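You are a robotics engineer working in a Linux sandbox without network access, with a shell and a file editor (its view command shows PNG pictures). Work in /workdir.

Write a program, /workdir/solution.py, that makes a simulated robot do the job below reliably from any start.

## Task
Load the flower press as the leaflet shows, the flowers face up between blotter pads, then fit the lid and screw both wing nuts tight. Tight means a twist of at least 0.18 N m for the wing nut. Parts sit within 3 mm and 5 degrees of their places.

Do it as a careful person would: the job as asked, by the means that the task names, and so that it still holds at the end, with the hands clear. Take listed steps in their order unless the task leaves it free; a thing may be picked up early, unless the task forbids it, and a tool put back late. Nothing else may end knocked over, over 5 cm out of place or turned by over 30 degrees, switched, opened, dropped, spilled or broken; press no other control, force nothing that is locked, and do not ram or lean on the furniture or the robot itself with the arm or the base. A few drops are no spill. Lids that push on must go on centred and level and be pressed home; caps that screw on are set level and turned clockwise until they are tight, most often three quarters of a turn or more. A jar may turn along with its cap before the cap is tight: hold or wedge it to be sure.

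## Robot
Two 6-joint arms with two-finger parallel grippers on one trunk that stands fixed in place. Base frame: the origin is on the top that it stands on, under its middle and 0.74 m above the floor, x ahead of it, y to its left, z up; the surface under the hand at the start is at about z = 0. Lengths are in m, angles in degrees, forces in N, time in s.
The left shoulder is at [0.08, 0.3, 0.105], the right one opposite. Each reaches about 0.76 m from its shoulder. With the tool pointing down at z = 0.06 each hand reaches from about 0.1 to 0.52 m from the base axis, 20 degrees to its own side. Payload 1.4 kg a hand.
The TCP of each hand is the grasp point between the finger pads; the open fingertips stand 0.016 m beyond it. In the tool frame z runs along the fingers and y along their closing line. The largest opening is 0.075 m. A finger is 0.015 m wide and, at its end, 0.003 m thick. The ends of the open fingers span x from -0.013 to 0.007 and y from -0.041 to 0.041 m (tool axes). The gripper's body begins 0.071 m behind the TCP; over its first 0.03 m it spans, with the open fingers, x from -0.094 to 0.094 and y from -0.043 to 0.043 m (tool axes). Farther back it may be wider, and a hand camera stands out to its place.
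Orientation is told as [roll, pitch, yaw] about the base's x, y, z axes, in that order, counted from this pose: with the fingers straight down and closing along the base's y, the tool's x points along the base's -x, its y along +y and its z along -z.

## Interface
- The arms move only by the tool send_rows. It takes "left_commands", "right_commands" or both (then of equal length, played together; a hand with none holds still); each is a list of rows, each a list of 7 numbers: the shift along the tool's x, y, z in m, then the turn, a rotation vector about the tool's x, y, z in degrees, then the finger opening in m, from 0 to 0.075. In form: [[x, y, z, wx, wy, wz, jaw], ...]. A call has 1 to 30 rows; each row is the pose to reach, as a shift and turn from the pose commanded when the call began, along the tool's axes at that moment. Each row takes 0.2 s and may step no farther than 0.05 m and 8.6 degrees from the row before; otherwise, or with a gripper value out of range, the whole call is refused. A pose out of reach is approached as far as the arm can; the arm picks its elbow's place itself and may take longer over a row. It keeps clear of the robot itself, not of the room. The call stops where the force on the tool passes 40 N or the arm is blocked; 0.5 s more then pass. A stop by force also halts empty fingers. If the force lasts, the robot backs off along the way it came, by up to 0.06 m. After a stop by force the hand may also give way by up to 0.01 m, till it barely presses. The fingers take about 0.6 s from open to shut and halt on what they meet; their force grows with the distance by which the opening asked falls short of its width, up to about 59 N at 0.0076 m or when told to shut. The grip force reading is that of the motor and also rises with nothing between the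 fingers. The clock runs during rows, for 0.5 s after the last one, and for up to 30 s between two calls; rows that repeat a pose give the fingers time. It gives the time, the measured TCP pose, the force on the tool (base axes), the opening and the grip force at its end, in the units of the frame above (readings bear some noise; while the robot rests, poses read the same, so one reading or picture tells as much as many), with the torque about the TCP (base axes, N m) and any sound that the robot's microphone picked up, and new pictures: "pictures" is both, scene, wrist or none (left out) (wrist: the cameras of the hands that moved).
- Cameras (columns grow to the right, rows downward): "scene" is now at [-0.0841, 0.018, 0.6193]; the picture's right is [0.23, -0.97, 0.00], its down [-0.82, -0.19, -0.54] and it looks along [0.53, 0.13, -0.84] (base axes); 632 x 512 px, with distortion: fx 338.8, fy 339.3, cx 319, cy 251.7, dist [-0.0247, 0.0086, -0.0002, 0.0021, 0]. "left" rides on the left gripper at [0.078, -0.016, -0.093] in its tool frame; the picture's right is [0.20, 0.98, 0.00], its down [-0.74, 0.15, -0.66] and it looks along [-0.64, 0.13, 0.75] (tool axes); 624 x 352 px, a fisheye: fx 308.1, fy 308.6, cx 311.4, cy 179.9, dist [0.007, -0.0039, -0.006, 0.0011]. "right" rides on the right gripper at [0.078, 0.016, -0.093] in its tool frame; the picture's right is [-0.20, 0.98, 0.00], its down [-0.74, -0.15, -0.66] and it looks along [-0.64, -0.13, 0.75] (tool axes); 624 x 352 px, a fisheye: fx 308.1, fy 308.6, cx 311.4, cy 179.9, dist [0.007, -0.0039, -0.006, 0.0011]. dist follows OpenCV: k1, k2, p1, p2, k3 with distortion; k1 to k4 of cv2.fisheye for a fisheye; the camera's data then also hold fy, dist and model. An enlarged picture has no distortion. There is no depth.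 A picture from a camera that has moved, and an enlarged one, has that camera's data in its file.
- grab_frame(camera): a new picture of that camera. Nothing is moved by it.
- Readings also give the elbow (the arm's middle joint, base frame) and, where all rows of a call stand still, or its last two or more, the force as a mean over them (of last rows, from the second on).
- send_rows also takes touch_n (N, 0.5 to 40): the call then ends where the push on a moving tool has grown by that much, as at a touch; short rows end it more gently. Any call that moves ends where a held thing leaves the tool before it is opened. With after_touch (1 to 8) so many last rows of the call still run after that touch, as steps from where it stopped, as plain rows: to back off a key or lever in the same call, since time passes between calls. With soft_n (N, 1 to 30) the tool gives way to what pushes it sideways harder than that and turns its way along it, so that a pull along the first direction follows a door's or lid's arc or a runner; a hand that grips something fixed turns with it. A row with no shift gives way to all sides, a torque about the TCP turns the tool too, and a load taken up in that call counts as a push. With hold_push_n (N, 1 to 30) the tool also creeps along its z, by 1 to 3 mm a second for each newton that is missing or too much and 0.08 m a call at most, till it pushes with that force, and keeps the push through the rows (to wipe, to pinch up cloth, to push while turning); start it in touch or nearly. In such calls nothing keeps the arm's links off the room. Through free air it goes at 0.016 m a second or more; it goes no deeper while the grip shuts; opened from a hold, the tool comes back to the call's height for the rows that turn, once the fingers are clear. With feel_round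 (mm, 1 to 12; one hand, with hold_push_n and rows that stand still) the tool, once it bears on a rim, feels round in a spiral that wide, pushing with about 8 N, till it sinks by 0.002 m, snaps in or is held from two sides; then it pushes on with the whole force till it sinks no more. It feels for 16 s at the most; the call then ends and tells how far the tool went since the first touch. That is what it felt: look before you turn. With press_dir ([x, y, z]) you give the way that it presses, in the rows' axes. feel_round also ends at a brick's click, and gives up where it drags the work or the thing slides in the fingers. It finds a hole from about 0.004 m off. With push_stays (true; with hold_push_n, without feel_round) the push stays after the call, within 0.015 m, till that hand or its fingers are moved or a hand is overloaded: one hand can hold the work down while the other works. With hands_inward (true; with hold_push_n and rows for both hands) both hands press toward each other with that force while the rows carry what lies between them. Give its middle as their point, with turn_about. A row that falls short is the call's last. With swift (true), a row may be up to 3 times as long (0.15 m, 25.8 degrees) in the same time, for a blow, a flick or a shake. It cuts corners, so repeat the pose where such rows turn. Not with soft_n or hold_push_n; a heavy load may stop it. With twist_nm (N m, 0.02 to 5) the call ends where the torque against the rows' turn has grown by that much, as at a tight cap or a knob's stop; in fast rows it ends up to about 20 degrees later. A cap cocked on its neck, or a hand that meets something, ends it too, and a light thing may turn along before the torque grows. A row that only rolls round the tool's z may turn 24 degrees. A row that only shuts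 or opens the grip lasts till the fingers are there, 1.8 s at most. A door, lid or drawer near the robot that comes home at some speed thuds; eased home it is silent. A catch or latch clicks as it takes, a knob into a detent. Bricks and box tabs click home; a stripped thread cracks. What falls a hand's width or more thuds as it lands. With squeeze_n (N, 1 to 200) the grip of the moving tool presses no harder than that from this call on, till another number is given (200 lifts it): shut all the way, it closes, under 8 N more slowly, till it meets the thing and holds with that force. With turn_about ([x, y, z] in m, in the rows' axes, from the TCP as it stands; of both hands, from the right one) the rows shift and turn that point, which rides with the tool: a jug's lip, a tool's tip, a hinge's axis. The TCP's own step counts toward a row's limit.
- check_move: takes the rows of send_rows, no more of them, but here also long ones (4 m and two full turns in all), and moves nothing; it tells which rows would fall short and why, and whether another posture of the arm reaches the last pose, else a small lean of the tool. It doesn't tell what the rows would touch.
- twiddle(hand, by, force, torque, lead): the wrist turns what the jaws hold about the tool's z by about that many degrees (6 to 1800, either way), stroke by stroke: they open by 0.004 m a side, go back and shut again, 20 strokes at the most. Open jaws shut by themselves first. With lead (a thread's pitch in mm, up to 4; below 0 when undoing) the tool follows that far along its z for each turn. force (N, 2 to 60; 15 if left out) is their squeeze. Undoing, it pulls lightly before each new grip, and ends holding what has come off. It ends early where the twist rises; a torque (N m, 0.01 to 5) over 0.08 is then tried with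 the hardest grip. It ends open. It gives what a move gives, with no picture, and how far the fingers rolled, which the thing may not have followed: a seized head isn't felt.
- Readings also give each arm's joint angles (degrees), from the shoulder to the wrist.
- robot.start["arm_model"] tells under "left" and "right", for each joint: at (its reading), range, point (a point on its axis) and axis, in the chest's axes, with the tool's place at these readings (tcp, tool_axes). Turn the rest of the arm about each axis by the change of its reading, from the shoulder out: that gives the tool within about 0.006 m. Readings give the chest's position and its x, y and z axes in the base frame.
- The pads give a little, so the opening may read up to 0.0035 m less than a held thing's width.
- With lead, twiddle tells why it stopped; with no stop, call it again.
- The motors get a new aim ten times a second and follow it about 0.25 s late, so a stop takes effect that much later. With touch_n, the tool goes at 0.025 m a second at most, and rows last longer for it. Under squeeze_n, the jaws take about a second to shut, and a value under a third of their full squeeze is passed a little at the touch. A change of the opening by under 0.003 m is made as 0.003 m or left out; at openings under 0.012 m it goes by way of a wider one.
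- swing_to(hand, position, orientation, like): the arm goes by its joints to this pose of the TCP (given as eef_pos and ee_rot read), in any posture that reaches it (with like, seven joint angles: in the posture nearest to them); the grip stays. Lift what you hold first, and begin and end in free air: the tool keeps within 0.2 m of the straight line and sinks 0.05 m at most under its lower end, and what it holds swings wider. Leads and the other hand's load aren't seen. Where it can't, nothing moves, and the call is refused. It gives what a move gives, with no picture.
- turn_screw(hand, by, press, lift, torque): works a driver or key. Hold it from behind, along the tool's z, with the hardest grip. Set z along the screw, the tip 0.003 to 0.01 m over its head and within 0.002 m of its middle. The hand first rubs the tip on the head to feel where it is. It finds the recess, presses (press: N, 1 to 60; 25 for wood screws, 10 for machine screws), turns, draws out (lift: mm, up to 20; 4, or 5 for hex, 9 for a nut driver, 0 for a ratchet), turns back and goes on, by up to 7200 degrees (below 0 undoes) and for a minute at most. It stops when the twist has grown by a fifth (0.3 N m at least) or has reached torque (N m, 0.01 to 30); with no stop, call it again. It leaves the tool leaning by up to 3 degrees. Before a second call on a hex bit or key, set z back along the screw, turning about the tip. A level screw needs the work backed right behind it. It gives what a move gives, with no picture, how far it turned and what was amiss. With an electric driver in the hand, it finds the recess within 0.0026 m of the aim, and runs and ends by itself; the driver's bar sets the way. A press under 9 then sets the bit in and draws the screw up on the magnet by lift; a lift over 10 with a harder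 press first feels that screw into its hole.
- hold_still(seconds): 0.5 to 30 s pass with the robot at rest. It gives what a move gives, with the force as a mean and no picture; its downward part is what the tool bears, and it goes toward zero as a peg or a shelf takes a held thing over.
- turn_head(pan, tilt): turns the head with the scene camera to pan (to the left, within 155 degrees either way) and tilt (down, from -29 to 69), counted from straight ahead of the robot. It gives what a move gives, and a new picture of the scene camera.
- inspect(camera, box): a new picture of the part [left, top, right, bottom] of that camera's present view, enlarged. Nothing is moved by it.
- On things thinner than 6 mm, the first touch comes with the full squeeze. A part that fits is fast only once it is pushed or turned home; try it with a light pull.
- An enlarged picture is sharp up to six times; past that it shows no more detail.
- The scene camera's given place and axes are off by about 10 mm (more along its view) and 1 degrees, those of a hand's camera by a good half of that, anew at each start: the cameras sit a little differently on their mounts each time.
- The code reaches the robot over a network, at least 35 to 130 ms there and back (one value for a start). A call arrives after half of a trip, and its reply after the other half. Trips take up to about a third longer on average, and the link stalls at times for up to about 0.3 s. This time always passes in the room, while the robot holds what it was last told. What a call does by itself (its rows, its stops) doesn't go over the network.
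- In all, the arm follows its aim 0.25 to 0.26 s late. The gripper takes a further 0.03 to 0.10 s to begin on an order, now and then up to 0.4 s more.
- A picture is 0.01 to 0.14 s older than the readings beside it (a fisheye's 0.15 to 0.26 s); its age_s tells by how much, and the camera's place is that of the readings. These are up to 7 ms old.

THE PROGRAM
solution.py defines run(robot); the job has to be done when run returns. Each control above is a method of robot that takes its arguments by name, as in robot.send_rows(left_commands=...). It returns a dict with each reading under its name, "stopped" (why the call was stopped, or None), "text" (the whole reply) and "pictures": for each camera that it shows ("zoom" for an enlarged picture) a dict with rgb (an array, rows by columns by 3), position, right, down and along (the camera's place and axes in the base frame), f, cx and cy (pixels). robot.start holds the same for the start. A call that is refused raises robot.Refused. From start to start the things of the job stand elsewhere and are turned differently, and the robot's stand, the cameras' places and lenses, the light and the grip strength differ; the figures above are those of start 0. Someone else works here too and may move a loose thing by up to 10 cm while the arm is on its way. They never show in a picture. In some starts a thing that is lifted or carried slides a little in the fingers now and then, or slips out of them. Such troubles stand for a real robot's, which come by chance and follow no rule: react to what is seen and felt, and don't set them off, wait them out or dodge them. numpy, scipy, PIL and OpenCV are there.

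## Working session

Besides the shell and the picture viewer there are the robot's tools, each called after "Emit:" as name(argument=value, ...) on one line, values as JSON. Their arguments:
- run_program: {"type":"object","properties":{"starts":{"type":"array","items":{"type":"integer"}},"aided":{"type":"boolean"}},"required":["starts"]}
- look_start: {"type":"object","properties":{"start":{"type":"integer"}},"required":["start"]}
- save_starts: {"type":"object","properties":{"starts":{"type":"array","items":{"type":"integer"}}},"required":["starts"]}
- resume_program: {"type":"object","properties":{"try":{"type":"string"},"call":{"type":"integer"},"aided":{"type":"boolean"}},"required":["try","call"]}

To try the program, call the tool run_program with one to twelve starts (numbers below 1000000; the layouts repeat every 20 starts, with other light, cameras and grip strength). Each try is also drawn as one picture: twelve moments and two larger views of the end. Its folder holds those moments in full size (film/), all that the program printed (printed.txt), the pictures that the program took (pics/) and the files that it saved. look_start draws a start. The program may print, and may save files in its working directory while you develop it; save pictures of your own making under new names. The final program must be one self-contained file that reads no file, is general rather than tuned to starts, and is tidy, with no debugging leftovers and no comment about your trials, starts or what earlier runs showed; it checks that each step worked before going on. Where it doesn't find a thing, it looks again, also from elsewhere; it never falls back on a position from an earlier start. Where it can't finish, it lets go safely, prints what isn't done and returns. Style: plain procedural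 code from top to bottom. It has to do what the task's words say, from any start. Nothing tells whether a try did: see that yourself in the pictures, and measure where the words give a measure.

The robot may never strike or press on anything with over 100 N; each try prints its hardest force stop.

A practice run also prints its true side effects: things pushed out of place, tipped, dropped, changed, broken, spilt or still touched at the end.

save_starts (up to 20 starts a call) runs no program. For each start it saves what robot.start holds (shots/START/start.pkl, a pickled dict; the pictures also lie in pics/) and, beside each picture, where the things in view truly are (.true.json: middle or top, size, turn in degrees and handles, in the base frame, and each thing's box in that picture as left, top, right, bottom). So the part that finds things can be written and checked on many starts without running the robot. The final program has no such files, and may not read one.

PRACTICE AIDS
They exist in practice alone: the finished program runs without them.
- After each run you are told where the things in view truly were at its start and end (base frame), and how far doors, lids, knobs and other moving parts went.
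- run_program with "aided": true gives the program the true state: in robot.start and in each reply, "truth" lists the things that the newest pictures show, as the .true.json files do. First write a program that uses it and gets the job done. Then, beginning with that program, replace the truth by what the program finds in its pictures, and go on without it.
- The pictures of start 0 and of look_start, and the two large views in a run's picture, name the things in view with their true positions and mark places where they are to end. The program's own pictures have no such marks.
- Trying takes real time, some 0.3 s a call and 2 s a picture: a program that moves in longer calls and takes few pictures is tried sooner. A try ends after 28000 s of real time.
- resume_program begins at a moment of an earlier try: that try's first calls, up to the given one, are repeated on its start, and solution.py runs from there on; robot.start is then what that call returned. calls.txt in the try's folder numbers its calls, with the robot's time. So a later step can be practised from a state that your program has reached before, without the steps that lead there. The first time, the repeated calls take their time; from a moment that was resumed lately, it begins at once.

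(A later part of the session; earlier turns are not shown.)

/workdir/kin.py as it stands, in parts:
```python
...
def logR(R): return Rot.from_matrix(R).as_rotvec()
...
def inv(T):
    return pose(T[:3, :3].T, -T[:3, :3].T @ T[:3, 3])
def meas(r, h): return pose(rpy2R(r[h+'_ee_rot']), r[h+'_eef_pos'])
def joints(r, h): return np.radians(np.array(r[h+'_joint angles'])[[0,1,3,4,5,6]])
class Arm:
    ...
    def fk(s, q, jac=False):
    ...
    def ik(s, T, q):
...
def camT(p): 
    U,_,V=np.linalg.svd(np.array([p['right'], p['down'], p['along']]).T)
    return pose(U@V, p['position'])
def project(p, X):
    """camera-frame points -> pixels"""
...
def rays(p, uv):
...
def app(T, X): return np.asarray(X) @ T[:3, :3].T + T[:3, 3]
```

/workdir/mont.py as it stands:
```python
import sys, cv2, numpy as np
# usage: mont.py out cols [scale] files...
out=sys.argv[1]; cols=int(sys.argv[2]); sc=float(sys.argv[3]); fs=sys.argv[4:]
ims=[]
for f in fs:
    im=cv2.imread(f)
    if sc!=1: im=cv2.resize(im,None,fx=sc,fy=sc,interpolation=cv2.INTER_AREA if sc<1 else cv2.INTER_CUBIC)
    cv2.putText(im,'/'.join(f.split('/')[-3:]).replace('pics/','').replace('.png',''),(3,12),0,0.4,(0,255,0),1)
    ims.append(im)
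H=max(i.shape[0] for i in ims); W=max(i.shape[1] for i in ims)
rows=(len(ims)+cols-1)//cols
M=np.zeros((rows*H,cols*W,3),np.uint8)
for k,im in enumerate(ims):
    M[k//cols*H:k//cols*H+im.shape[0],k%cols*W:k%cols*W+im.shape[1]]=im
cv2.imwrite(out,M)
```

```bash
cd /workdir; ls runs; d=$(ls -d runs/* | tail -1); ls $d; cat $d/printed.txt
```

```text
002_start0
003_start0
calls.txt
film
film.png
log.pkl
pics
printed.txt
solution.py
/workdir/runs/003_start0 ['.link', 'solution.py', 'printed.txt', 'pics']
a [0.33  0.3   0.125] [-0.2 -0.8 -2.6] [-0.7  1.5  2.3] [6.2, 0.8, 2.6] [-0.06, 0.11, 0.08] None []
a [0.33  0.25  0.125] [-0.1 -0.3 -2.2] [-0.4  1.4  2.7] [6.2, -0.2, 2.9] [-0.05, 0.09, 0.05] None []
ax0 2 [0.332 0.25  0.125] [-1.7 -0.2 -2. ] [-0.4  1.4  1.5] [4.5, 0.1, 1.2] [-0.05, 0.03, 0.09] None []
ax0 4 [0.334 0.25  0.125] [-3.5 -0.1 -1.9] [-0.4  1.4  1.3] [2.5, -2.3, 0.2] [-0.06, 0.05, 0.06] None []
ax0 6 [0.336 0.25  0.125] [-5.3 -0.1 -1.9] [-0.4  1.4  1.2] [-0.5, -0.3, -0.8] [-0.04, 0.04, 0.05] None []
ax0 8 [0.338 0.25  0.125] [-7.2 -0.2 -1.8] [-0.4  1.4  1.1] [-1.7, 0.2, -1.5] [-0.02, 0.08, 0.09] None []
ax0 10 [0.34  0.25  0.125] [-8.9  0.1 -1.9] [-0.4  1.4  1.1] [-5.3, 0.9, -1.9] [-0.04, 0.07, 0.0] None []
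ax0 12 [0.342 0.25  0.125] [-10.4   0.   -1.5] [-0.4  1.3  1. ] [-6.0, 1.3, -2.7] [-0.06, 0.07, 0.06] None []
ax0 10 [0.34  0.25  0.125] [-8.   0.1 -1.5] [-0.5  1.3  1. ] [-4.9, 2.0, -2.8] [-0.05, 0.05, 0.07] None []
ax0 8 [0.338 0.25  0.125] [-6.  -0.3 -1.4] [-0.5  1.2  0.9] [-3.4, 0.5, -1.8] [-0.07, 0.04, 0.05] None []
ax0 6 [0.336 0.25  0.125] [-4.  -0.3 -1.5] [-0.5  1.2  0.9] [0.3, -0.2, 0.3] [-0.06, 0.09, 0.06] None []
ax0 4 [0.334 0.25  0.125] [-2.  -0.3 -1.5] [-0.5  1.2  0.9] [2.8, -0.2, 0.1] [-0.06, 0.1, 0.0] None []
ax0 2 [0.332 0.25  0.125] [-0.2 -0.4 -1.5] [-0.5  1.2  0.9] [4.2, 0.1, 2.1] [-0.04, 0.07, 0.02] None []
ax0 0 [0.33  0.25  0.125] [ 0.6 -0.8 -2.1] [-0.4  1.4  0.8] [5.3, 0.0, 3.4] [-0.03, 0.07, 0.02] None []
ax0 -2 [0.328 0.25  0.125] [ 1.  -1.1 -2.8] [-0.4  1.5  0.6] [6.5, -1.5, 2.1] [-0.11, 0.11, -0.02] None []
ax0 -4 [0.326 0.25  0.125] [ 2.6 -1.1 -2.1] [-0.4  1.4  0.6] [6.7, -1.4, 2.2] [-0.05, 0.08, 0.05] None []
ax0 -6 [0.324 0.25  0.125] [ 2.5 -0.5 -2.4] [-0.4  1.5  0.5] [6.3, -0.7, 2.4] [-0.06, 0.1, 0.01] None []
ax0 -8 [0.322 0.25  0.125] [ 1.6 -0.1 -2.2] [-0.4  1.5  0.4] [6.5, -0.7, 3.2] [-0.06, 0.09, -0.05] None []
ax0 -6 [0.324 0.25  0.125] [-1.1  0.  -3. ] [-0.3  1.6  0.4] [4.5, 0.0, 1.3] [-0.03, 0.12, -0.04] None []
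ax0 -4 [0.326 0.25  0.125] [-3.  0. -3.] [-0.3  1.6  0.4] [2.0, 0.5, -0.1] [-0.01, 0.07, 0.0] None []
ax0 -2 [0.328 0.25  0.125] [-4.9  0.3 -3. ] [-0.3  1.6  0.4] [0.0, 0.0, 0.3] [-0.04, 0.12, 0.01] None []
ax0 0 [0.33  0.25  0.125] [-6.7  0.5 -2.9] [-0.3  1.6  0.4] [-1.7, 1.5, -0.8] [-0.03, 0.09, 0.02] None []
ax1 2 [0.33  0.252 0.125] [-6.6 -0.7 -2.9] [-0.3  1.6  0.6] [-1.4, -0.6, -1.2] [-0.05, 0.13, 0.06] None []
ax1 4 [0.33  0.254 0.125] [-6.4 -2.5 -2.8] [-0.3  1.6  0.6] [-1.9, -0.6, -1.4] [-0.07, 0.09, 0.08] None []
ax1 6 [0.33  0.256 0.125] [-5.7 -3.2 -2.7] [-0.3  1.6  0.5] [-0.2, -2.1, -1.1] [-0.02, 0.11, 0.07] None []
ax1 8 [0.33  0.258 0.125] [-5.2 -3.5 -2.9] [-0.3  1.5  0.5] [0.5, -1.8, 0.8] [-0.05, 0.07, 0.1] None []
ax1 10 [0.33  0.26  0.125] [-4.4 -3.9 -2.6] [-0.3  1.5  0.5] [-0.3, -2.2, 0.8] [-0.08, 0.11, 0.06] None []
ax1 12 [0.33  0.262 0.125] [-3.8 -3.9 -2.7] [-0.3  1.5  0.5] [0.3, -2.0, -0.2] [-0.06, 0.04, 0.07] None []
ax1 10 [0.33  0.26  0.125] [-3.8 -2.  -2.7] [-0.3  1.5  0.5] [1.5, -2.1, -1.0] [-0.06, 0.04, 0.02] None []
ax1 8 [0.33  0.258 0.125] [-4.  -0.8 -2.7] [-0.3  1.5  0.3] [0.6, -0.2, -0.5] [-0.06, 0.1, 0.02] None []
ax1 6 [0.33  0.256 0.125] [-4.1  0.3 -2.5] [-0.3  1.5  0.2] [0.2, 1.5, -0.8] [-0.06, 0.07, 0.01] None []
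ax1 4 [0.33  0.254 0.125] [-4.1  2.1 -2.5] [-0.3  1.5  0.2] [0.3, 1.4, -1.0] [-0.06, 0.09, -0.05] None []
ax1 2 [0.33  0.252 0.125] [-4.5  2.1 -2.6] [-0.3  1.5 -0.2] [-1.0, 1.8, -1.7] [-0.03, 0.06, -0.09] None []
ax1 0 [0.33  0.25  0.125] [-5.   2.3 -2.5] [-0.3  1.5 -0.3] [-2.0, 1.9, -1.6] [-0.02, 0.09, -0.09] None []
ax1 -2 [0.33  0.248 0.125] [-5.5  2.7 -2.5] [-0.3  1.5 -0.3] [-1.5, 1.5, -1.5] [-0.05, 0.09, -0.09] None []
ax1 -4 [0.33  0.246 0.125] [-5.9  2.9 -2.3] [-0.3  1.4 -0.3] [-1.6, 3.2, -1.0] [-0.04, 0.1, -0.08] None []
ax1 -6 [0.33  0.244 0.125] [-6.5  3.1 -2.5] [-0.3  1.4 -0.3] [-1.9, 2.3, -2.3] [-0.02, 0.06, -0.1] None []
ax1 -8 [0.33  0.242 0.125] [-7.1  3.5 -2.1] [-0.3  1.4 -0.2] [-3.7, 2.1, -2.2] [-0.06, 0.08, -0.06] None []
ax1 -6 [0.33  0.244 0.125] [-7.2  1.2 -2.1] [-0.3  1.4 -0.2] [-3.5, 2.2, -2.8] [-0.05, 0.1, -0.04] None []
ax1 -4 [0.33  0.246 0.125] [-6.9  0.  -2. ] [-0.3  1.4 -0. ] [-3.0, 1.4, -1.4] [-0.04, 0.1, -0.01] None []
ax1 -2 [0.33  0.248 0.125] [-6.7 -1.5 -2. ] [-0.3  1.4  0.1] [-3.6, 0.4, -2.0] [-0.04, 0.12, -0.02] None []
ax1 0 [0.33  0.25  0.125] [-6.6 -3.4 -1.9] [-0.3  1.3  0.1] [-2.2, -0.5, -1.0] [-0.06, 0.1, 0.05] None []
ax2 2 [0.33  0.25  0.127] [-6.5 -3.3 -3.8] [-0.3  1.3  0.1] [-3.9, -0.7, -2.3] [-0.04, 0.06, 0.03] None []
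ax2 4 [0.33  0.25  0.129] [-6.5 -3.2 -5.7] [-0.3  1.3  0.1] [-3.8, 1.1, -2.9] [-0.05, 0.0, 0.05] None []
ax2 6 [0.33  0.25  0.131] [-4.5 -3.9 -5.6] [-0.5  0.9  0.1] [-5.1, -0.3, -3.3] [-0.09, 0.0, 0.06] None []
ax2 8 [0.33  0.25  0.133] [-3.6 -4.5 -6.4] [-0.6  0.7  0.1] [-3.9, -0.2, -4.5] [-0.13, -0.05, 0.03] None []
ax2 10 [0.33  0.25  0.135] [-2.4 -4.7 -5.8] [-0.7  0.4  0.1] [-3.6, 0.1, -3.5] [-0.1, -0.06, 0.04] None []
ax2 12 [0.33  0.25  0.137] [-2.7 -3.9 -6.4] [-0.6  0.5  0.2] [-4.4, -0.8, -4.2] [-0.11, -0.07, 0.07] None []
ax2 10 [0.33  0.25  0.135] [-3.  -3.8 -4.2] [-0.6  0.6  0.2] [-3.6, -0.2, -2.1] [-0.09, -0.03, 0.02] None []
ax2 8 [0.33  0.25  0.133] [-2.8 -3.8 -2.1] [-0.6  0.5  0.2] [-2.6, -0.7, -0.9] [-0.06, -0.02, 0.05] None []
ax2 6 [0.33  0.25  0.131] [-2.6 -3.8 -0.2] [-0.6  0.5  0.2] [-0.5, -0.3, 1.4] [-0.04, 0.07, 0.08] None []
ax2 4 [0.33  0.25  0.129] [-2.6 -3.8  1.7] [-0.6  0.5  0.2] [0.1, -0.9, 0.8] [-0.05, 0.13, 0.04] None []
ax2 2 [0.33  0.25  0.127] [-1.7 -4.3  3.5] [-0.7  0.3  0.2] [0.8, -2.0, 2.4] [-0.06, 0.13, 0.06] None []
ax2 0 [0.33  0.25  0.125] [-1.2 -4.5  5.1] [-0.8  0.1  0.2] [1.9, -2.0, 3.3] [-0.02, 0.12, 0.05] None []
ax2 -2 [0.33  0.25  0.123] [-1.6 -4.2  4.3] [-0.7  0.2  0.2] [2.4, -1.9, 3.5] [-0.04, 0.12, 0.06] None []
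ax2 -4 [0.33  0.25  0.121] [-2.2 -4.1  3.6] [-0.7  0.4  0.2] [1.6, -2.1, 2.2] [-0.04, 0.11, 0.05] None []
ax2 -6 [0.33  0.25  0.119] [-1.5 -4.1  4.1] [-0.7  0.2  0.2] [1.6, -1.5, 2.7] [-0.02, 0.07, 0.06] None []
ax2 -8 [0.33  0.25  0.117] [-2.1 -3.9  3.7] [-0.7  0.3  0.2] [2.2, -2.6, 3.0] [-0.01, 0.12, 0.07] None []
ax2 -6 [0.33  0.25  0.119] [-1.6 -4.1  1.5] [-0.7  0.2  0.2] [0.5, -1.2, -0.1] [-0.04, 0.07, 0.07] None []
ax2 -4 [0.33  0.25  0.121] [-1.6 -4.  -0.4] [-0.7  0.2  0.2] [-0.5, -0.3, -0.3] [-0.05, 0.03, 0.05] None []
ax2 -2 [0.33  0.25  0.123] [-1.7 -3.9 -2.4] [-0.7  0.2  0.3] [-1.6, -0.6, -1.6] [-0.03, -0.02, 0.06] None []
ax2 0 [0.33  0.25  0.125] [-1.8 -3.8 -4.2] [-0.7  0.3  0.3] [-2.7, 0.3, -3.4] [-0.07, -0.07, 0.06] None []
yaw 1 [0.33  0.25  0.125] [-1.8 -3.8 -4.2] [-0.7  0.2 -0.7] [-3.5, -0.1, -2.1] [-0.1, -0.05, 0.01] None []
yaw 2 [0.33  0.25  0.125] [-1.8 -3.7 -4.1] [-0.7  0.2 -1.5] [-4.2, 1.3, -2.2] [-0.06, -0.04, -0.1] None []
yaw 3 [0.33  0.25  0.125] [-2.4 -3.7 -4. ] [-0.7  0.2 -1.5] [-3.6, 0.2, -3.0] [-0.08, -0.04, -0.07] None []
yaw 4 [0.33  0.25  0.125] [-2.8 -3.9 -3.8] [-0.7  0.2 -1.7] [-4.2, 0.5, -2.8] [-0.07, -0.02, -0.04] None []
yaw 3 [0.33  0.25  0.125] [-2.8 -3.8 -3.7] [-0.7  0.2 -0.6] [-4.1, 0.1, -4.0] [-0.08, -0.08, 0.0] None []
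yaw 2 [0.33  0.25  0.125] [-2.6 -3.8 -3.7] [-0.7  0.1  0.4] [-2.9, 0.4, -1.5] [-0.09, 0.0, 0.08] None []
yaw 1 [0.33  0.25  0.125] [-2.3 -3.8 -3.6] [-0.7  0.1  0.9] [-1.7, -0.5, -2.2] [-0.08, -0.04, 0.05] None []
yaw 0 [0.33  0.25  0.125] [-1.3 -3.7 -3.5] [-0.7  0.1  0.8] [-1.2, 0.4, -1.0] [-0.09, 0.0, 0.07] None []
yaw -1 [0.33  0.25  0.125] [-0.5 -3.7 -3.5] [-0.7  0.1  1. ] [0.1, -1.2, 0.3] [-0.08, -0.05, 0.12] None []
yaw -2 [0.33  0.25  0.125] [ 0.1 -3.6 -3.6] [-0.7  0.   1. ] [0.9, -0.3, 0.1] [-0.08, 0.01, 0.06] None []
yaw -3 [0.33  0.25  0.125] [ 0.8 -3.7 -3.4] [-0.7  0.   1.1] [0.7, -2.1, -1.3] [-0.08, -0.03, 0.08] None []
yaw 0 [0.33  0.25  0.125] [ 0.4 -3.4 -3.3] [-0.7  0.1 -1.4] [-1.9, 0.1, -2.1] [-0.06, -0.07, -0.03] None []
hold [0.33  0.25  0.125] [ 0.4 -3.3 -3.2] [-0.7  0.1 -1.2] [-2.2, -0.6, -1.9] [-0.05, -0.04, -0.09] None []
hold [0.33  0.25  0.125] [ 0.3 -3.3 -3.1] [-0.7  0.1 -1.1] [-1.2, 0.1, -1.4] [-0.07, -0.02, -0.07] None []
hold [0.33  0.25  0.125] [ 0.4 -3.3 -3. ] [-0.7  0.1 -1.1] [-2.0, 0.7, -2.2] [-0.05, -0.07, -0.11] None []
pic [0.33 0.36 0.11] [-1.3 -3.6 -3.2] [-0.5  1.2  0.8] [6.1, -2.1, 2.5] [-0.06, 0.14, 0.08] None []
pic [0.36 0.36 0.08] [-5.5 -2.4  2.9] [-0.5  0.2  0.4] [-2.6, -0.8, 1.1] [-0.05, 0.07, 0.05] None []
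pic [0.36 0.34 0.06] [0.5 0.6 7.3] [-0.5 -0.7 -0.6] [-0.2, 1.8, 3.1] [-0.05, 0.06, -0.08] None []
pic [0.275 0.36  0.08 ] [ 7.9 -2.1  1.2] [-0.4 -1.1  0.5] [4.6, -1.9, 1.4] [0.0, -0.11, 0.08] None []
pic [0.275 0.38  0.12 ] [ 0.8 -3.2 -3.4] [-0.3 -0.5 -1.8] [-3.9, -2.6, -2.7] [-0.01, -0.09, -0.05] None []
pic [0.3  0.36 0.12] [-2.3 -3.4 -0.7] [-0.4 -0.1 -1.8] [-5.7, -2.2, -4.3] [-0.07, -0.04, -0.07] None []
pic [0.36 0.36 0.12] [-0.9 -4.  -1. ] [-0.2 -0.8 -2. ] [-6.4, -2.8, -3.1] [0.0, -0.08, -0.08] None []
pic [0.36 0.38 0.1 ] [ 0.4 -4.5 -3.9] [-1.   1.3 -1.9] [6.3, 1.8, 1.9] [-0.08, 0.06, -0.08] None []
pic [0.44 0.36 0.1 ] [-0.4  1.7  2.5] [-0.1 -1.3 -0.8] [-9.0, -2.0, -3.1] [-0.05, -0.11, -0.07] None []
pic [0.4  0.33 0.12] [ 6.9  0.9 -7. ] [-0.5 -0.   1.8] [8.8, 1.5, 3.1] [-0.06, 0.0, 0.09] None []
pic [0.44 0.33 0.1 ] [-0.4  2.1 -7.5] [-0.4  2.   1.9] [8.4, -0.4, 2.0] [-0.05, 0.1, 0.06] None []
pic [0.4  0.25 0.13] [ 9.2 -2.6 -6.7] [-0.6  0.2 -0.7] [7.0, -0.1, 1.5] [-0.08, -0.07, -0.05] None []
pic [0.327 0.14  0.135] [ 5.4 -4.3 -6.5] [-0.4  0.7 -0.8] [4.4, -3.0, 0.7] [-0.08, -0.01, -0.08] None []
pic [0.42 0.14 0.13] [-2.1 -3.9  2.8] [-1.1 -0.6  0.7] [-10.1, 4.5, -4.6] [-0.1, -0.03, 0.09] None []
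pic [0.33  0.2   0.135] [-2.8 -5.6 -0.1] [0.2 1.7 0.4] [4.4, -4.0, 3.2] [0.0, 0.1, 0.04] None []
pic [0.23 0.17 0.1 ] [-0.2 -0.5 -0.3] [ 0.5  1.6 -0.6] [4.0, -2.4, 1.4] [0.03, 0.12, -0.1] None []
pic [0.22 0.15 0.06] [ 0.9 -0.7  6.3] [-0.9  0.1 -1. ] [1.2, -0.3, 2.1] [0.03, 0.14, -0.09] None []
pic [0.25 0.   0.1 ] [-0.9 -0.   1.2] [-1.4 -0.   1.6] [-3.6, 8.2, -3.4] [-0.09, -0.01, 0.09] None []
pic [ 0.335 -0.025  0.06 ] [-3.8 -4.4  2.7] [-1.2 -0.1  0.6] [-7.7, 9.5, -2.0] [-0.1, 0.0, 0.08] None []
jaw [ 0.335 -0.025  0.06 ] [-3.6 -4.1  2.9] [-1.2 -0.1  0.5] [-6.2, 6.6, -2.4] [-0.07, -0.07, 0.13] None []
jaw [ 0.335 -0.025  0.06 ] [-3.3 -4.2  3. ] [-1.2 -0.1  0.4] [-7.1, 6.8, -1.9] [-0.09, -0.04, 0.07] None []
jaw [ 0.335 -0.025  0.06 ] [-2.8 -4.3  3.1] [-1.2 -0.1  0.4] [-6.0, 5.9, -2.7] [-0.08, -0.01, 0.05] None []
jaw [ 0.335 -0.025  0.06 ] [-2.7 -4.2  4.8] [-1.2 -0.1  0.4] [-7.8, 9.0, -3.3] [-0.12, -0.01, 0.07] None []
```

```bash
cd /workdir && cat > tmp/an1.py <<'EOF'
import sys; sys.path.insert(0,'/workdir')
from kin import *
import pickle
import matplotlib; matplotlib.use('Agg'); import matplotlib.pyplot as plt
log=pickle.load(open('runs/003_start0/log.pkl','rb'))
A=Arm(log[0][3],'left')
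QC=[];QM=[];E=[]
for tag,h,T,r in log:
    q=joints(r,h); M=meas(r,h); F=A.fk(q)
    E.append(np.r_[(F[:3,3]-M[:3,3])*1000,np.degrees(logR(F[:3,:3]@M[:3,:3].T))])
    QC.append(A.ik(T,q)[0]); QM.append(A.ik(M,q)[0])
QC=np.degrees(QC);QM=np.degrees(QM);E=np.array(E)
print('fk err',E.mean(0).round(2),E.std(0).round(2))
fig,ax=plt.subplots(6,2,figsize=(16,11))
for j in range(6):
    ax[j,0].plot(QC[2:78,j],'.-');ax[j,0].plot(QM[2:78,j],'.-');ax[j,0].grid()
    ax[j,1].plot(QC[:,j]-QM[:,j],'.-');ax[j,1].grid()
plt.tight_layout();plt.savefig('tmp/a.png',dpi=90)
EOF
python3 tmp/an1.py; ls runs/003_start0/pics | wc -l; python3 mont.py tmp/b.png 3 1 runs/003_start0/pics/0{78,80,81,83,85,90,91,93,94,96,98}_left.png runs/003_start0/pics/100_left.png
```

```text
52Traceback (most recent call last):
  File "/workdir/tmp/an1.py", line 4, in <module>
    import matplotlib; matplotlib.use('Agg'); import matplotlib.pyplot as plt
    ^^^^^^^^^^^^^^^^^
ModuleNotFoundError: No module named 'matplotlib'
[ WARN:0@0.012] global loadsave.cpp:275 findDecoder imread_('runs/003_start0/pics/078_left.png'): can't open/read file: check file path/integrity
[ WARN:0@0.012] global loadsave.cpp:275 findDecoder imread_('runs/003_start0/pics/080_left.png'): can't open/read file: check file path/integrity
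[ WARN:0@0.012] global loadsave.cpp:275 findDecoder imread_('runs/003_start0/pics/081_left.png'): can't open/read file: check file path/integrity
[ WARN:0@0.012] global loadsave.cpp:275 findDecoder imread_('runs/003_start0/pics/083_left.png'): can't open/read file: check file path/integrity
[ WARN:0@0.012] global loadsave.cpp:275 findDecoder imread_('runs/003_start0/pics/085_left.png'): can't open/read file: check file path/integrity
[ WARN:0@0.012] global loadsave.cpp:275 findDecoder imread_('runs/003_start0/pics/090_left.png'): can't open/read file: check file path/integrity
Traceback (most recent call last):
  File "/workdir/mont.py", line 10, in <module>
    H=max(i.shape[0] for i in ims); W=max(i.shape[1] for i in ims)
  File "/workdir/mont.py", line 10, in <genexpr>
    H=max(i.shape[0] for i in ims); W=max(i.shape[1] for i in ims)
          ^^^^^^^
AttributeError: 'NoneType' object has no attribute 'shape'
```

View /workdir/tmp/b.png

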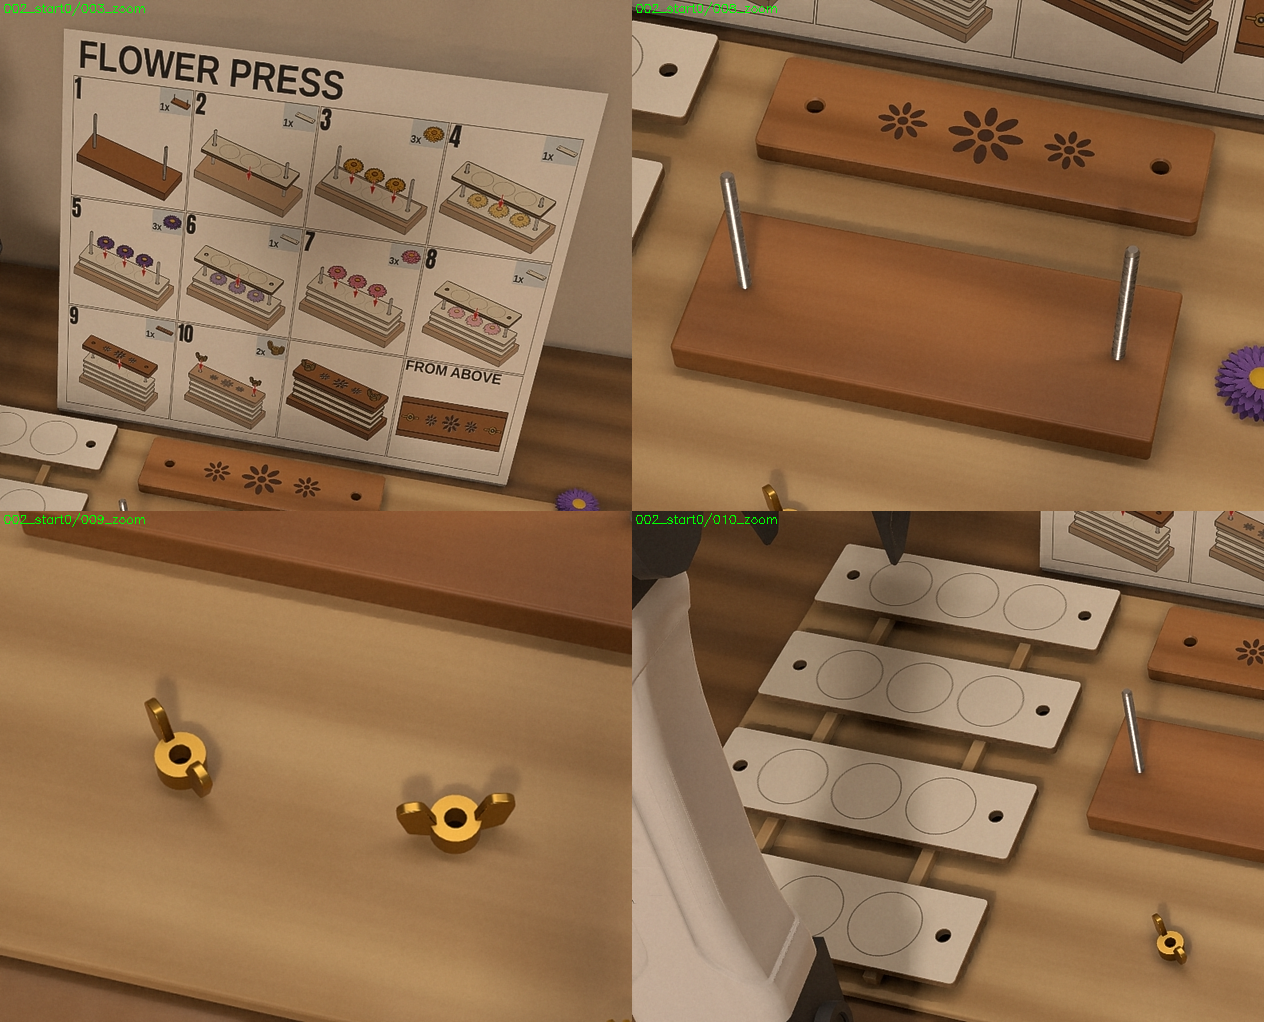

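```bash
cd /workdir && ls runs/003_start0/pics | grep png | tr '\n' ' '; cat > plot.py <<'EOF'
import numpy as np, cv2
COL=[(200,80,0),(0,100,255),(0,160,0),(0,0,220),(160,0,160),(0,150,150),(90,90,90)]
def panel(series,W=700,H=170,title='',line=True):
    im=np.full((H,W,3),255,np.uint8)
    S=[(np.arange(len(s)),np.asarray(s,float)) if not isinstance(s,tuple) else (np.asarray(s[0],float),np.asarray(s[1],float)) for s in series]
    xs=np.concatenate([s[0] for s in S]); ys=np.concatenate([s[1] for s in S])
    x0,x1,y0,y1=np.nanmin(xs),np.nanmax(xs),np.nanmin(ys),np.nanmax(ys)
    if y1==y0:y1=y0+1
    if x1==x0:x1=x0+1
    fx=lambda x:(50+(x-x0)/(x1-x0)*(W-60)); fy=lambda y:(H-18-(y-y0)/(y1-y0)*(H-30))
    def ticks(a,b):
        st=10**np.floor(np.log10((b-a)/3)); st*= [1,2,5,10][int(np.searchsorted([1.5,3,7],(b-a)/3/st))]
        return np.arange(np.ceil(a/st)*st,b,st)
    for t in ticks(y0,y1):
        cv2.line(im,(50,int(fy(t))),(W,int(fy(t))),(220,220,220)); cv2.putText(im,'%g'%round(t,6),(2,int(fy(t))+4),0,0.38,(0,0,0))
    for t in ticks(x0,x1):
        cv2.line(im,(int(fx(t)),0),(int(fx(t)),H-15),(220,220,220)); cv2.putText(im,'%g'%round(t,6),(int(fx(t))-8,H-3),0,0.38,(0,0,0))
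    for k,(x,y) in enumerate(S):
        ok=np.isfinite(y); P=np.c_[fx(x[ok]),fy(y[ok])].astype(np.int32)
        if line: cv2.polylines(im,[P],False,COL[k%7],1,cv2.LINE_AA)
        for p in P: cv2.circle(im,tuple(int(v) for v in p),2,COL[k%7],-1)
    cv2.putText(im,title,(55,12),0,0.45,(0,0,0)); return im
def grid(ps,cols,out):
    while len(ps)%cols: ps.append(ps[0]*0+255)
    cv2.imwrite(out,np.vstack([np.hstack(ps[i:i+cols]) for i in range(0,len(ps),cols)]))
EOF
python3 - <<'EOF'
import re
s=open('/workdir/tmp/an1.py').read()
s=s.replace("import matplotlib; matplotlib.use('Agg'); import matplotlib.pyplot as plt","from plot import *")
s=s[:s.index('fig,ax')]+"""ps=[]
for j in range(6): ps+=[panel([QC[2:78,j],QM[2:78,j]],title='j%d'%j),panel([QC[:,j]-QM[:,j]])]
grid(ps,2,'tmp/a.png')
"""
open('/workdir/tmp/an1.py','w').write(s)
EOF
python3 tmp/an1.py; f=($(ls runs/003_start0/pics/*_left.png)); python3 mont.py tmp/b.png 3 1 ${f[1]} ${f[3]} ${f[4]} ${f[6]} ${f[8]} ${f[13]} ${f[14]} ${f[16]} ${f[17]} ${f[19]} ${f[21]} ${f[23]}
```

```text
000_left.png 000_right.png 000_scene.png 091_left.png 093_left.png 094_left.png 095_left.png 096_left.png 098_left.png 099_left.png 100_left.png 102_left.png 103_left.png 104_left.png 106_left.png 107_left.png 108_left.png 110_left.png 111_left.png 112_left.png 113_left.png 115_left.png 116_left.png 117_left.png 119_left.png 120_left.png fk err [ 0.11 -0.15 -0.16 -0.    0.    0.  ] [0.17 0.19 0.22 0.05 0.06 0.05]
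```

View /workdir/tmp/a.png

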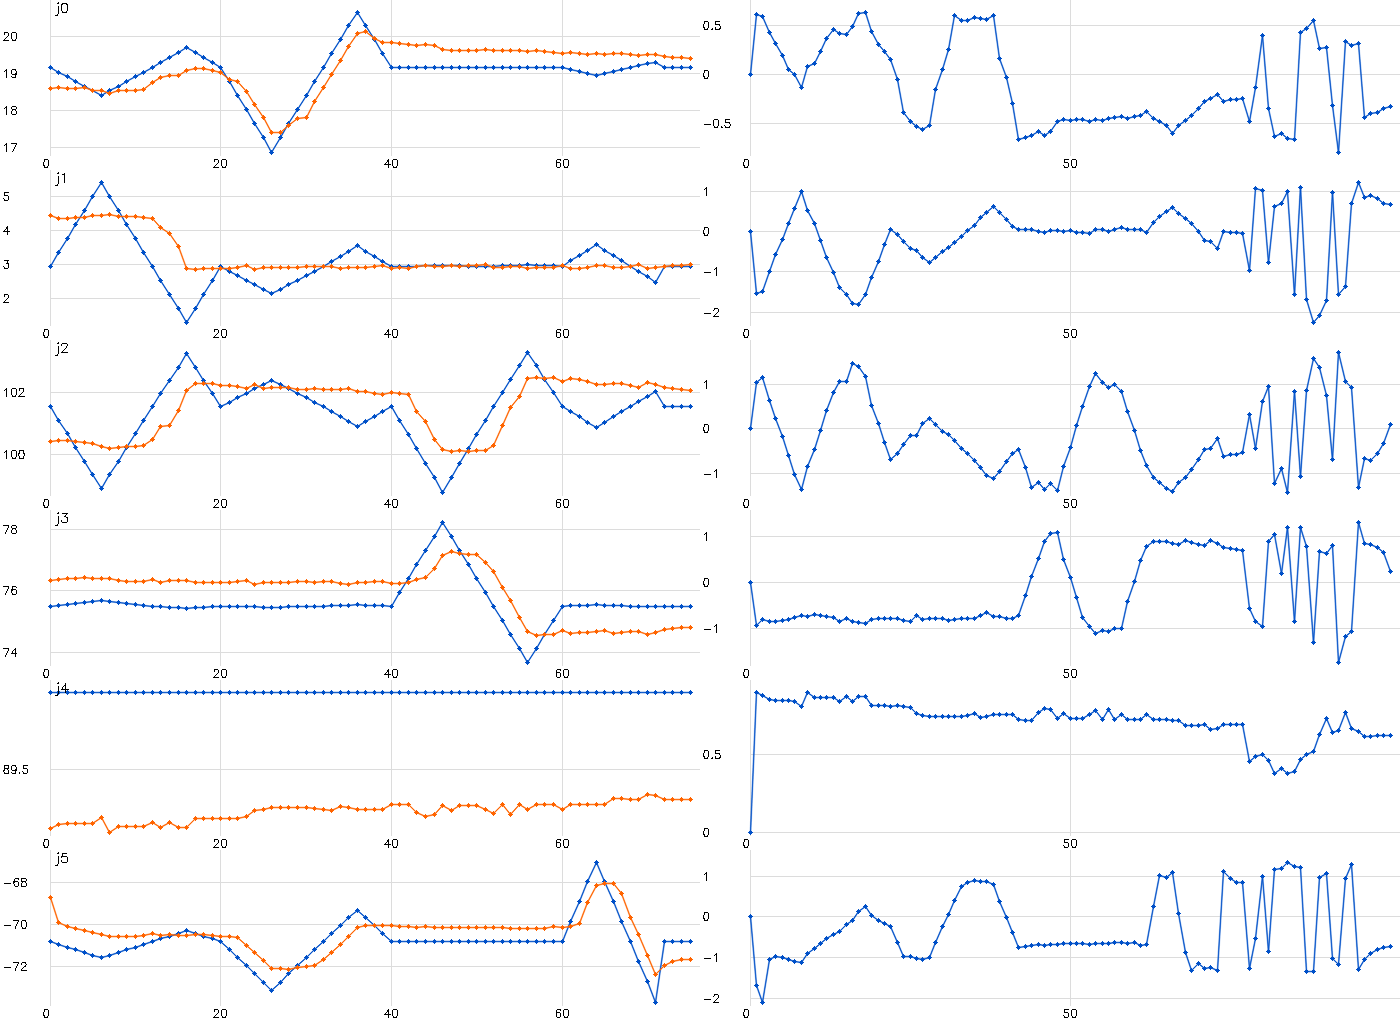

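View /workdir/tmp/b.png

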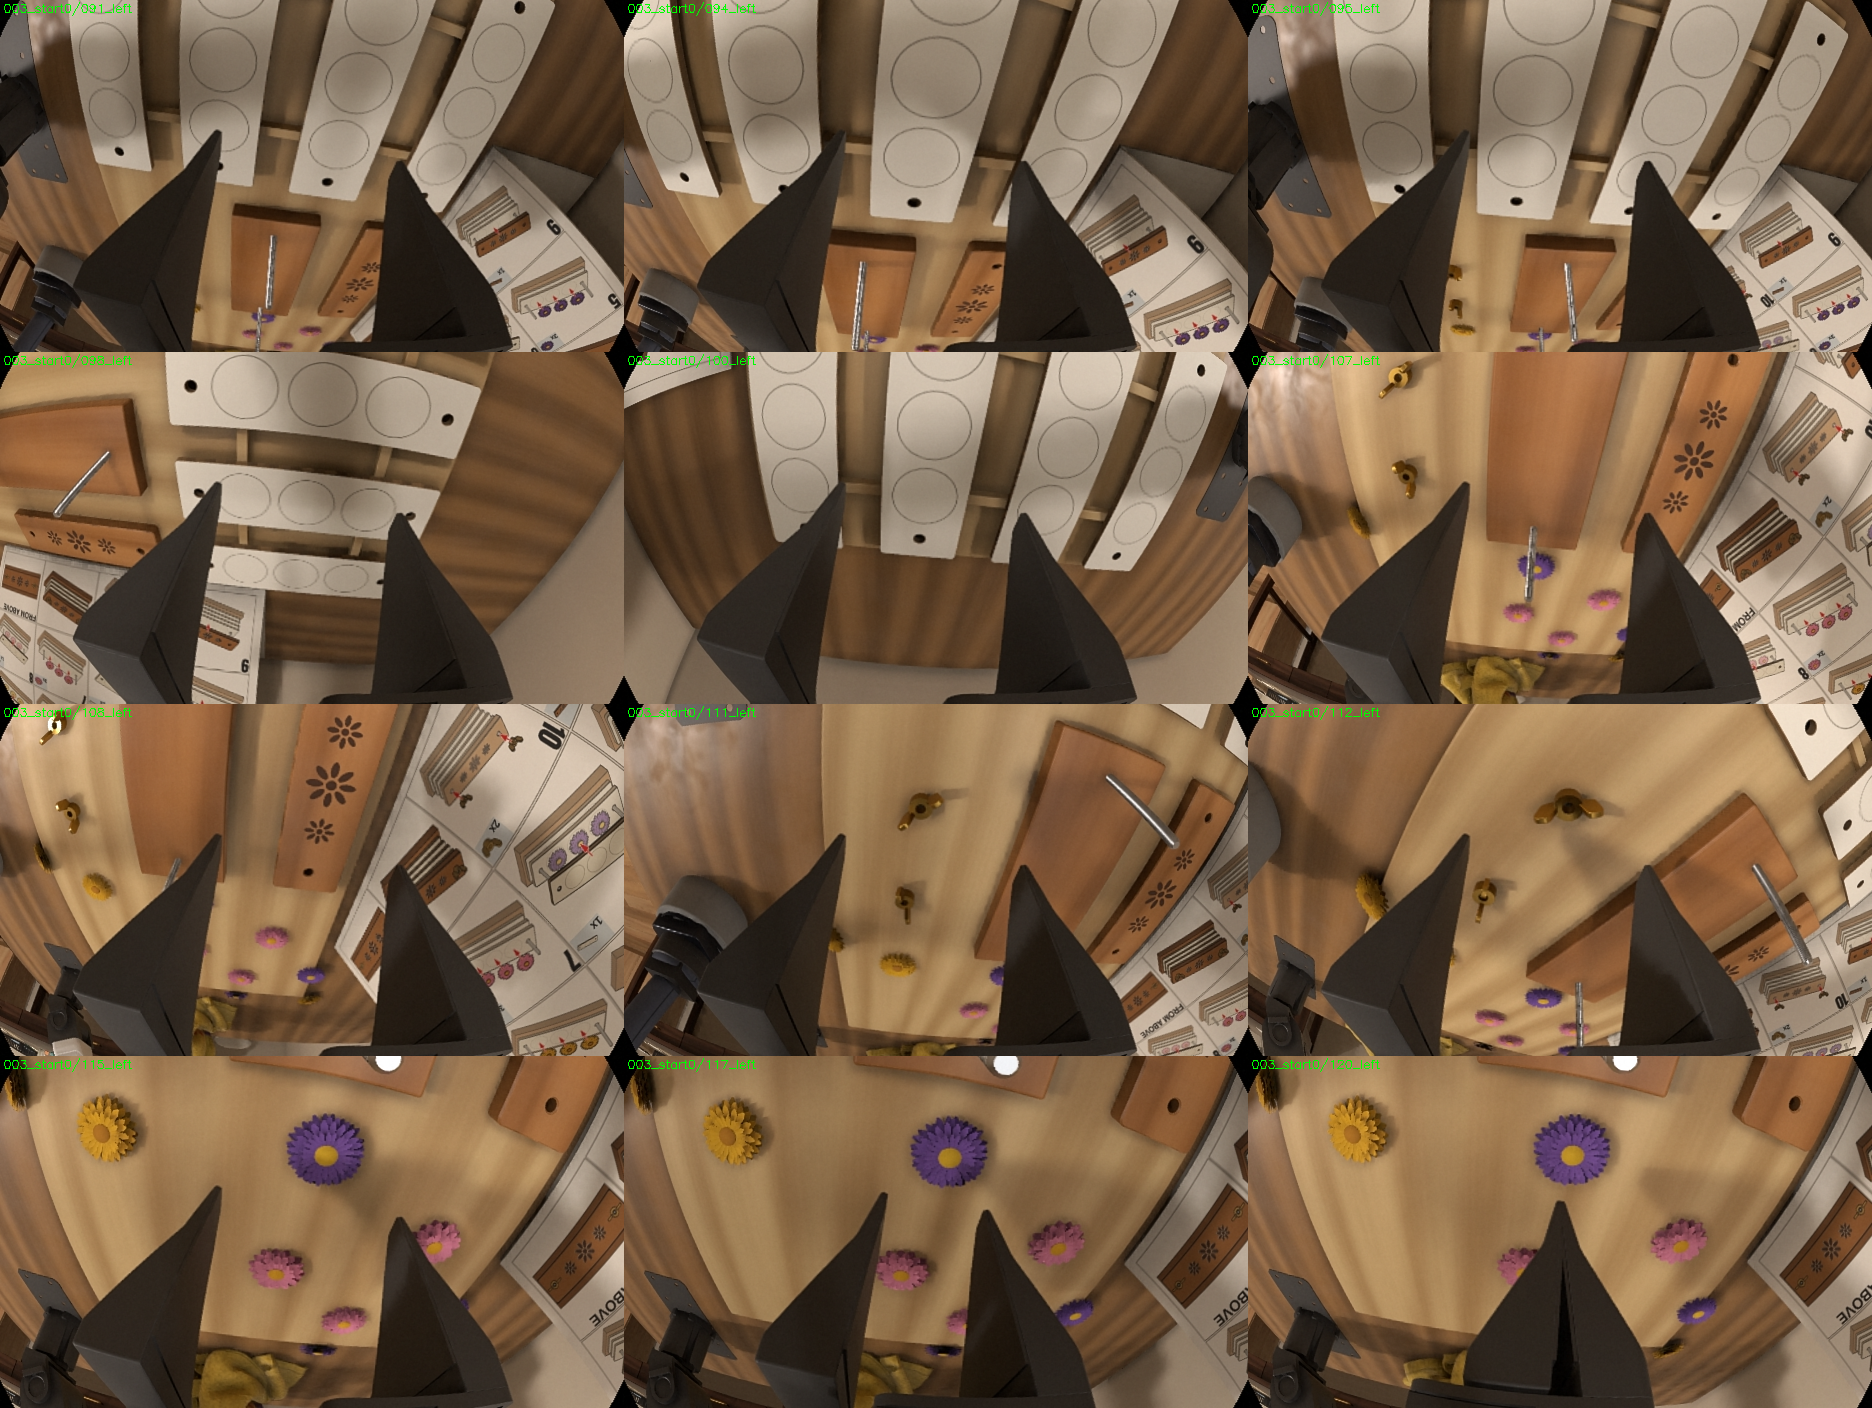

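```bash
cd /workdir
cat > dev.py <<'EOF'
import sys; sys.path.insert(0,'/workdir')
from kin import *
import cv2, json, pickle, glob
np.set_printoptions(suppress=True,linewidth=170,precision=4)
def load(f):
    p=json.load(open(f.replace('.png','.json'))); p['rgb']=cv2.imread(f)[...,::-1].copy(); return p
def topview(p,T,x0,x1,y0,y1,z,res):
    X,Y=np.meshgrid(np.arange(x1,x0,-res),np.arange(y1,y0,-res),indexing='ij')
    P=app(inv(T),np.stack([X,Y,X*0+z],-1)); uv=project(p,P).astype(np.float32)
    return cv2.remap(p['rgb'],uv[...,0],uv[...,1],cv2.INTER_CUBIC)
def wr(f,im): cv2.imwrite(f,np.ascontiguousarray(im[...,::-1]))
EOF
python3 - <<'EOF'
from dev import *
p=load('runs/002_start0/pics/010_zoom.png')
a=topview(p,camT(p),0.23,0.40,0.23,0.49,0.022,0.0003)
p=load('runs/002_start0/pics/008_zoom.png')
b=topview(p,camT(p),0.27,0.49,-0.01,0.25,0.021,0.0003)
H=max(a.shape[0],b.shape[0]); a=np.pad(a,((0,H-a.shape[0]),(0,0),(0,0)))
wr('tmp/a.png',np.hstack([a,b]))
EOF
```

```text
(no output)
```

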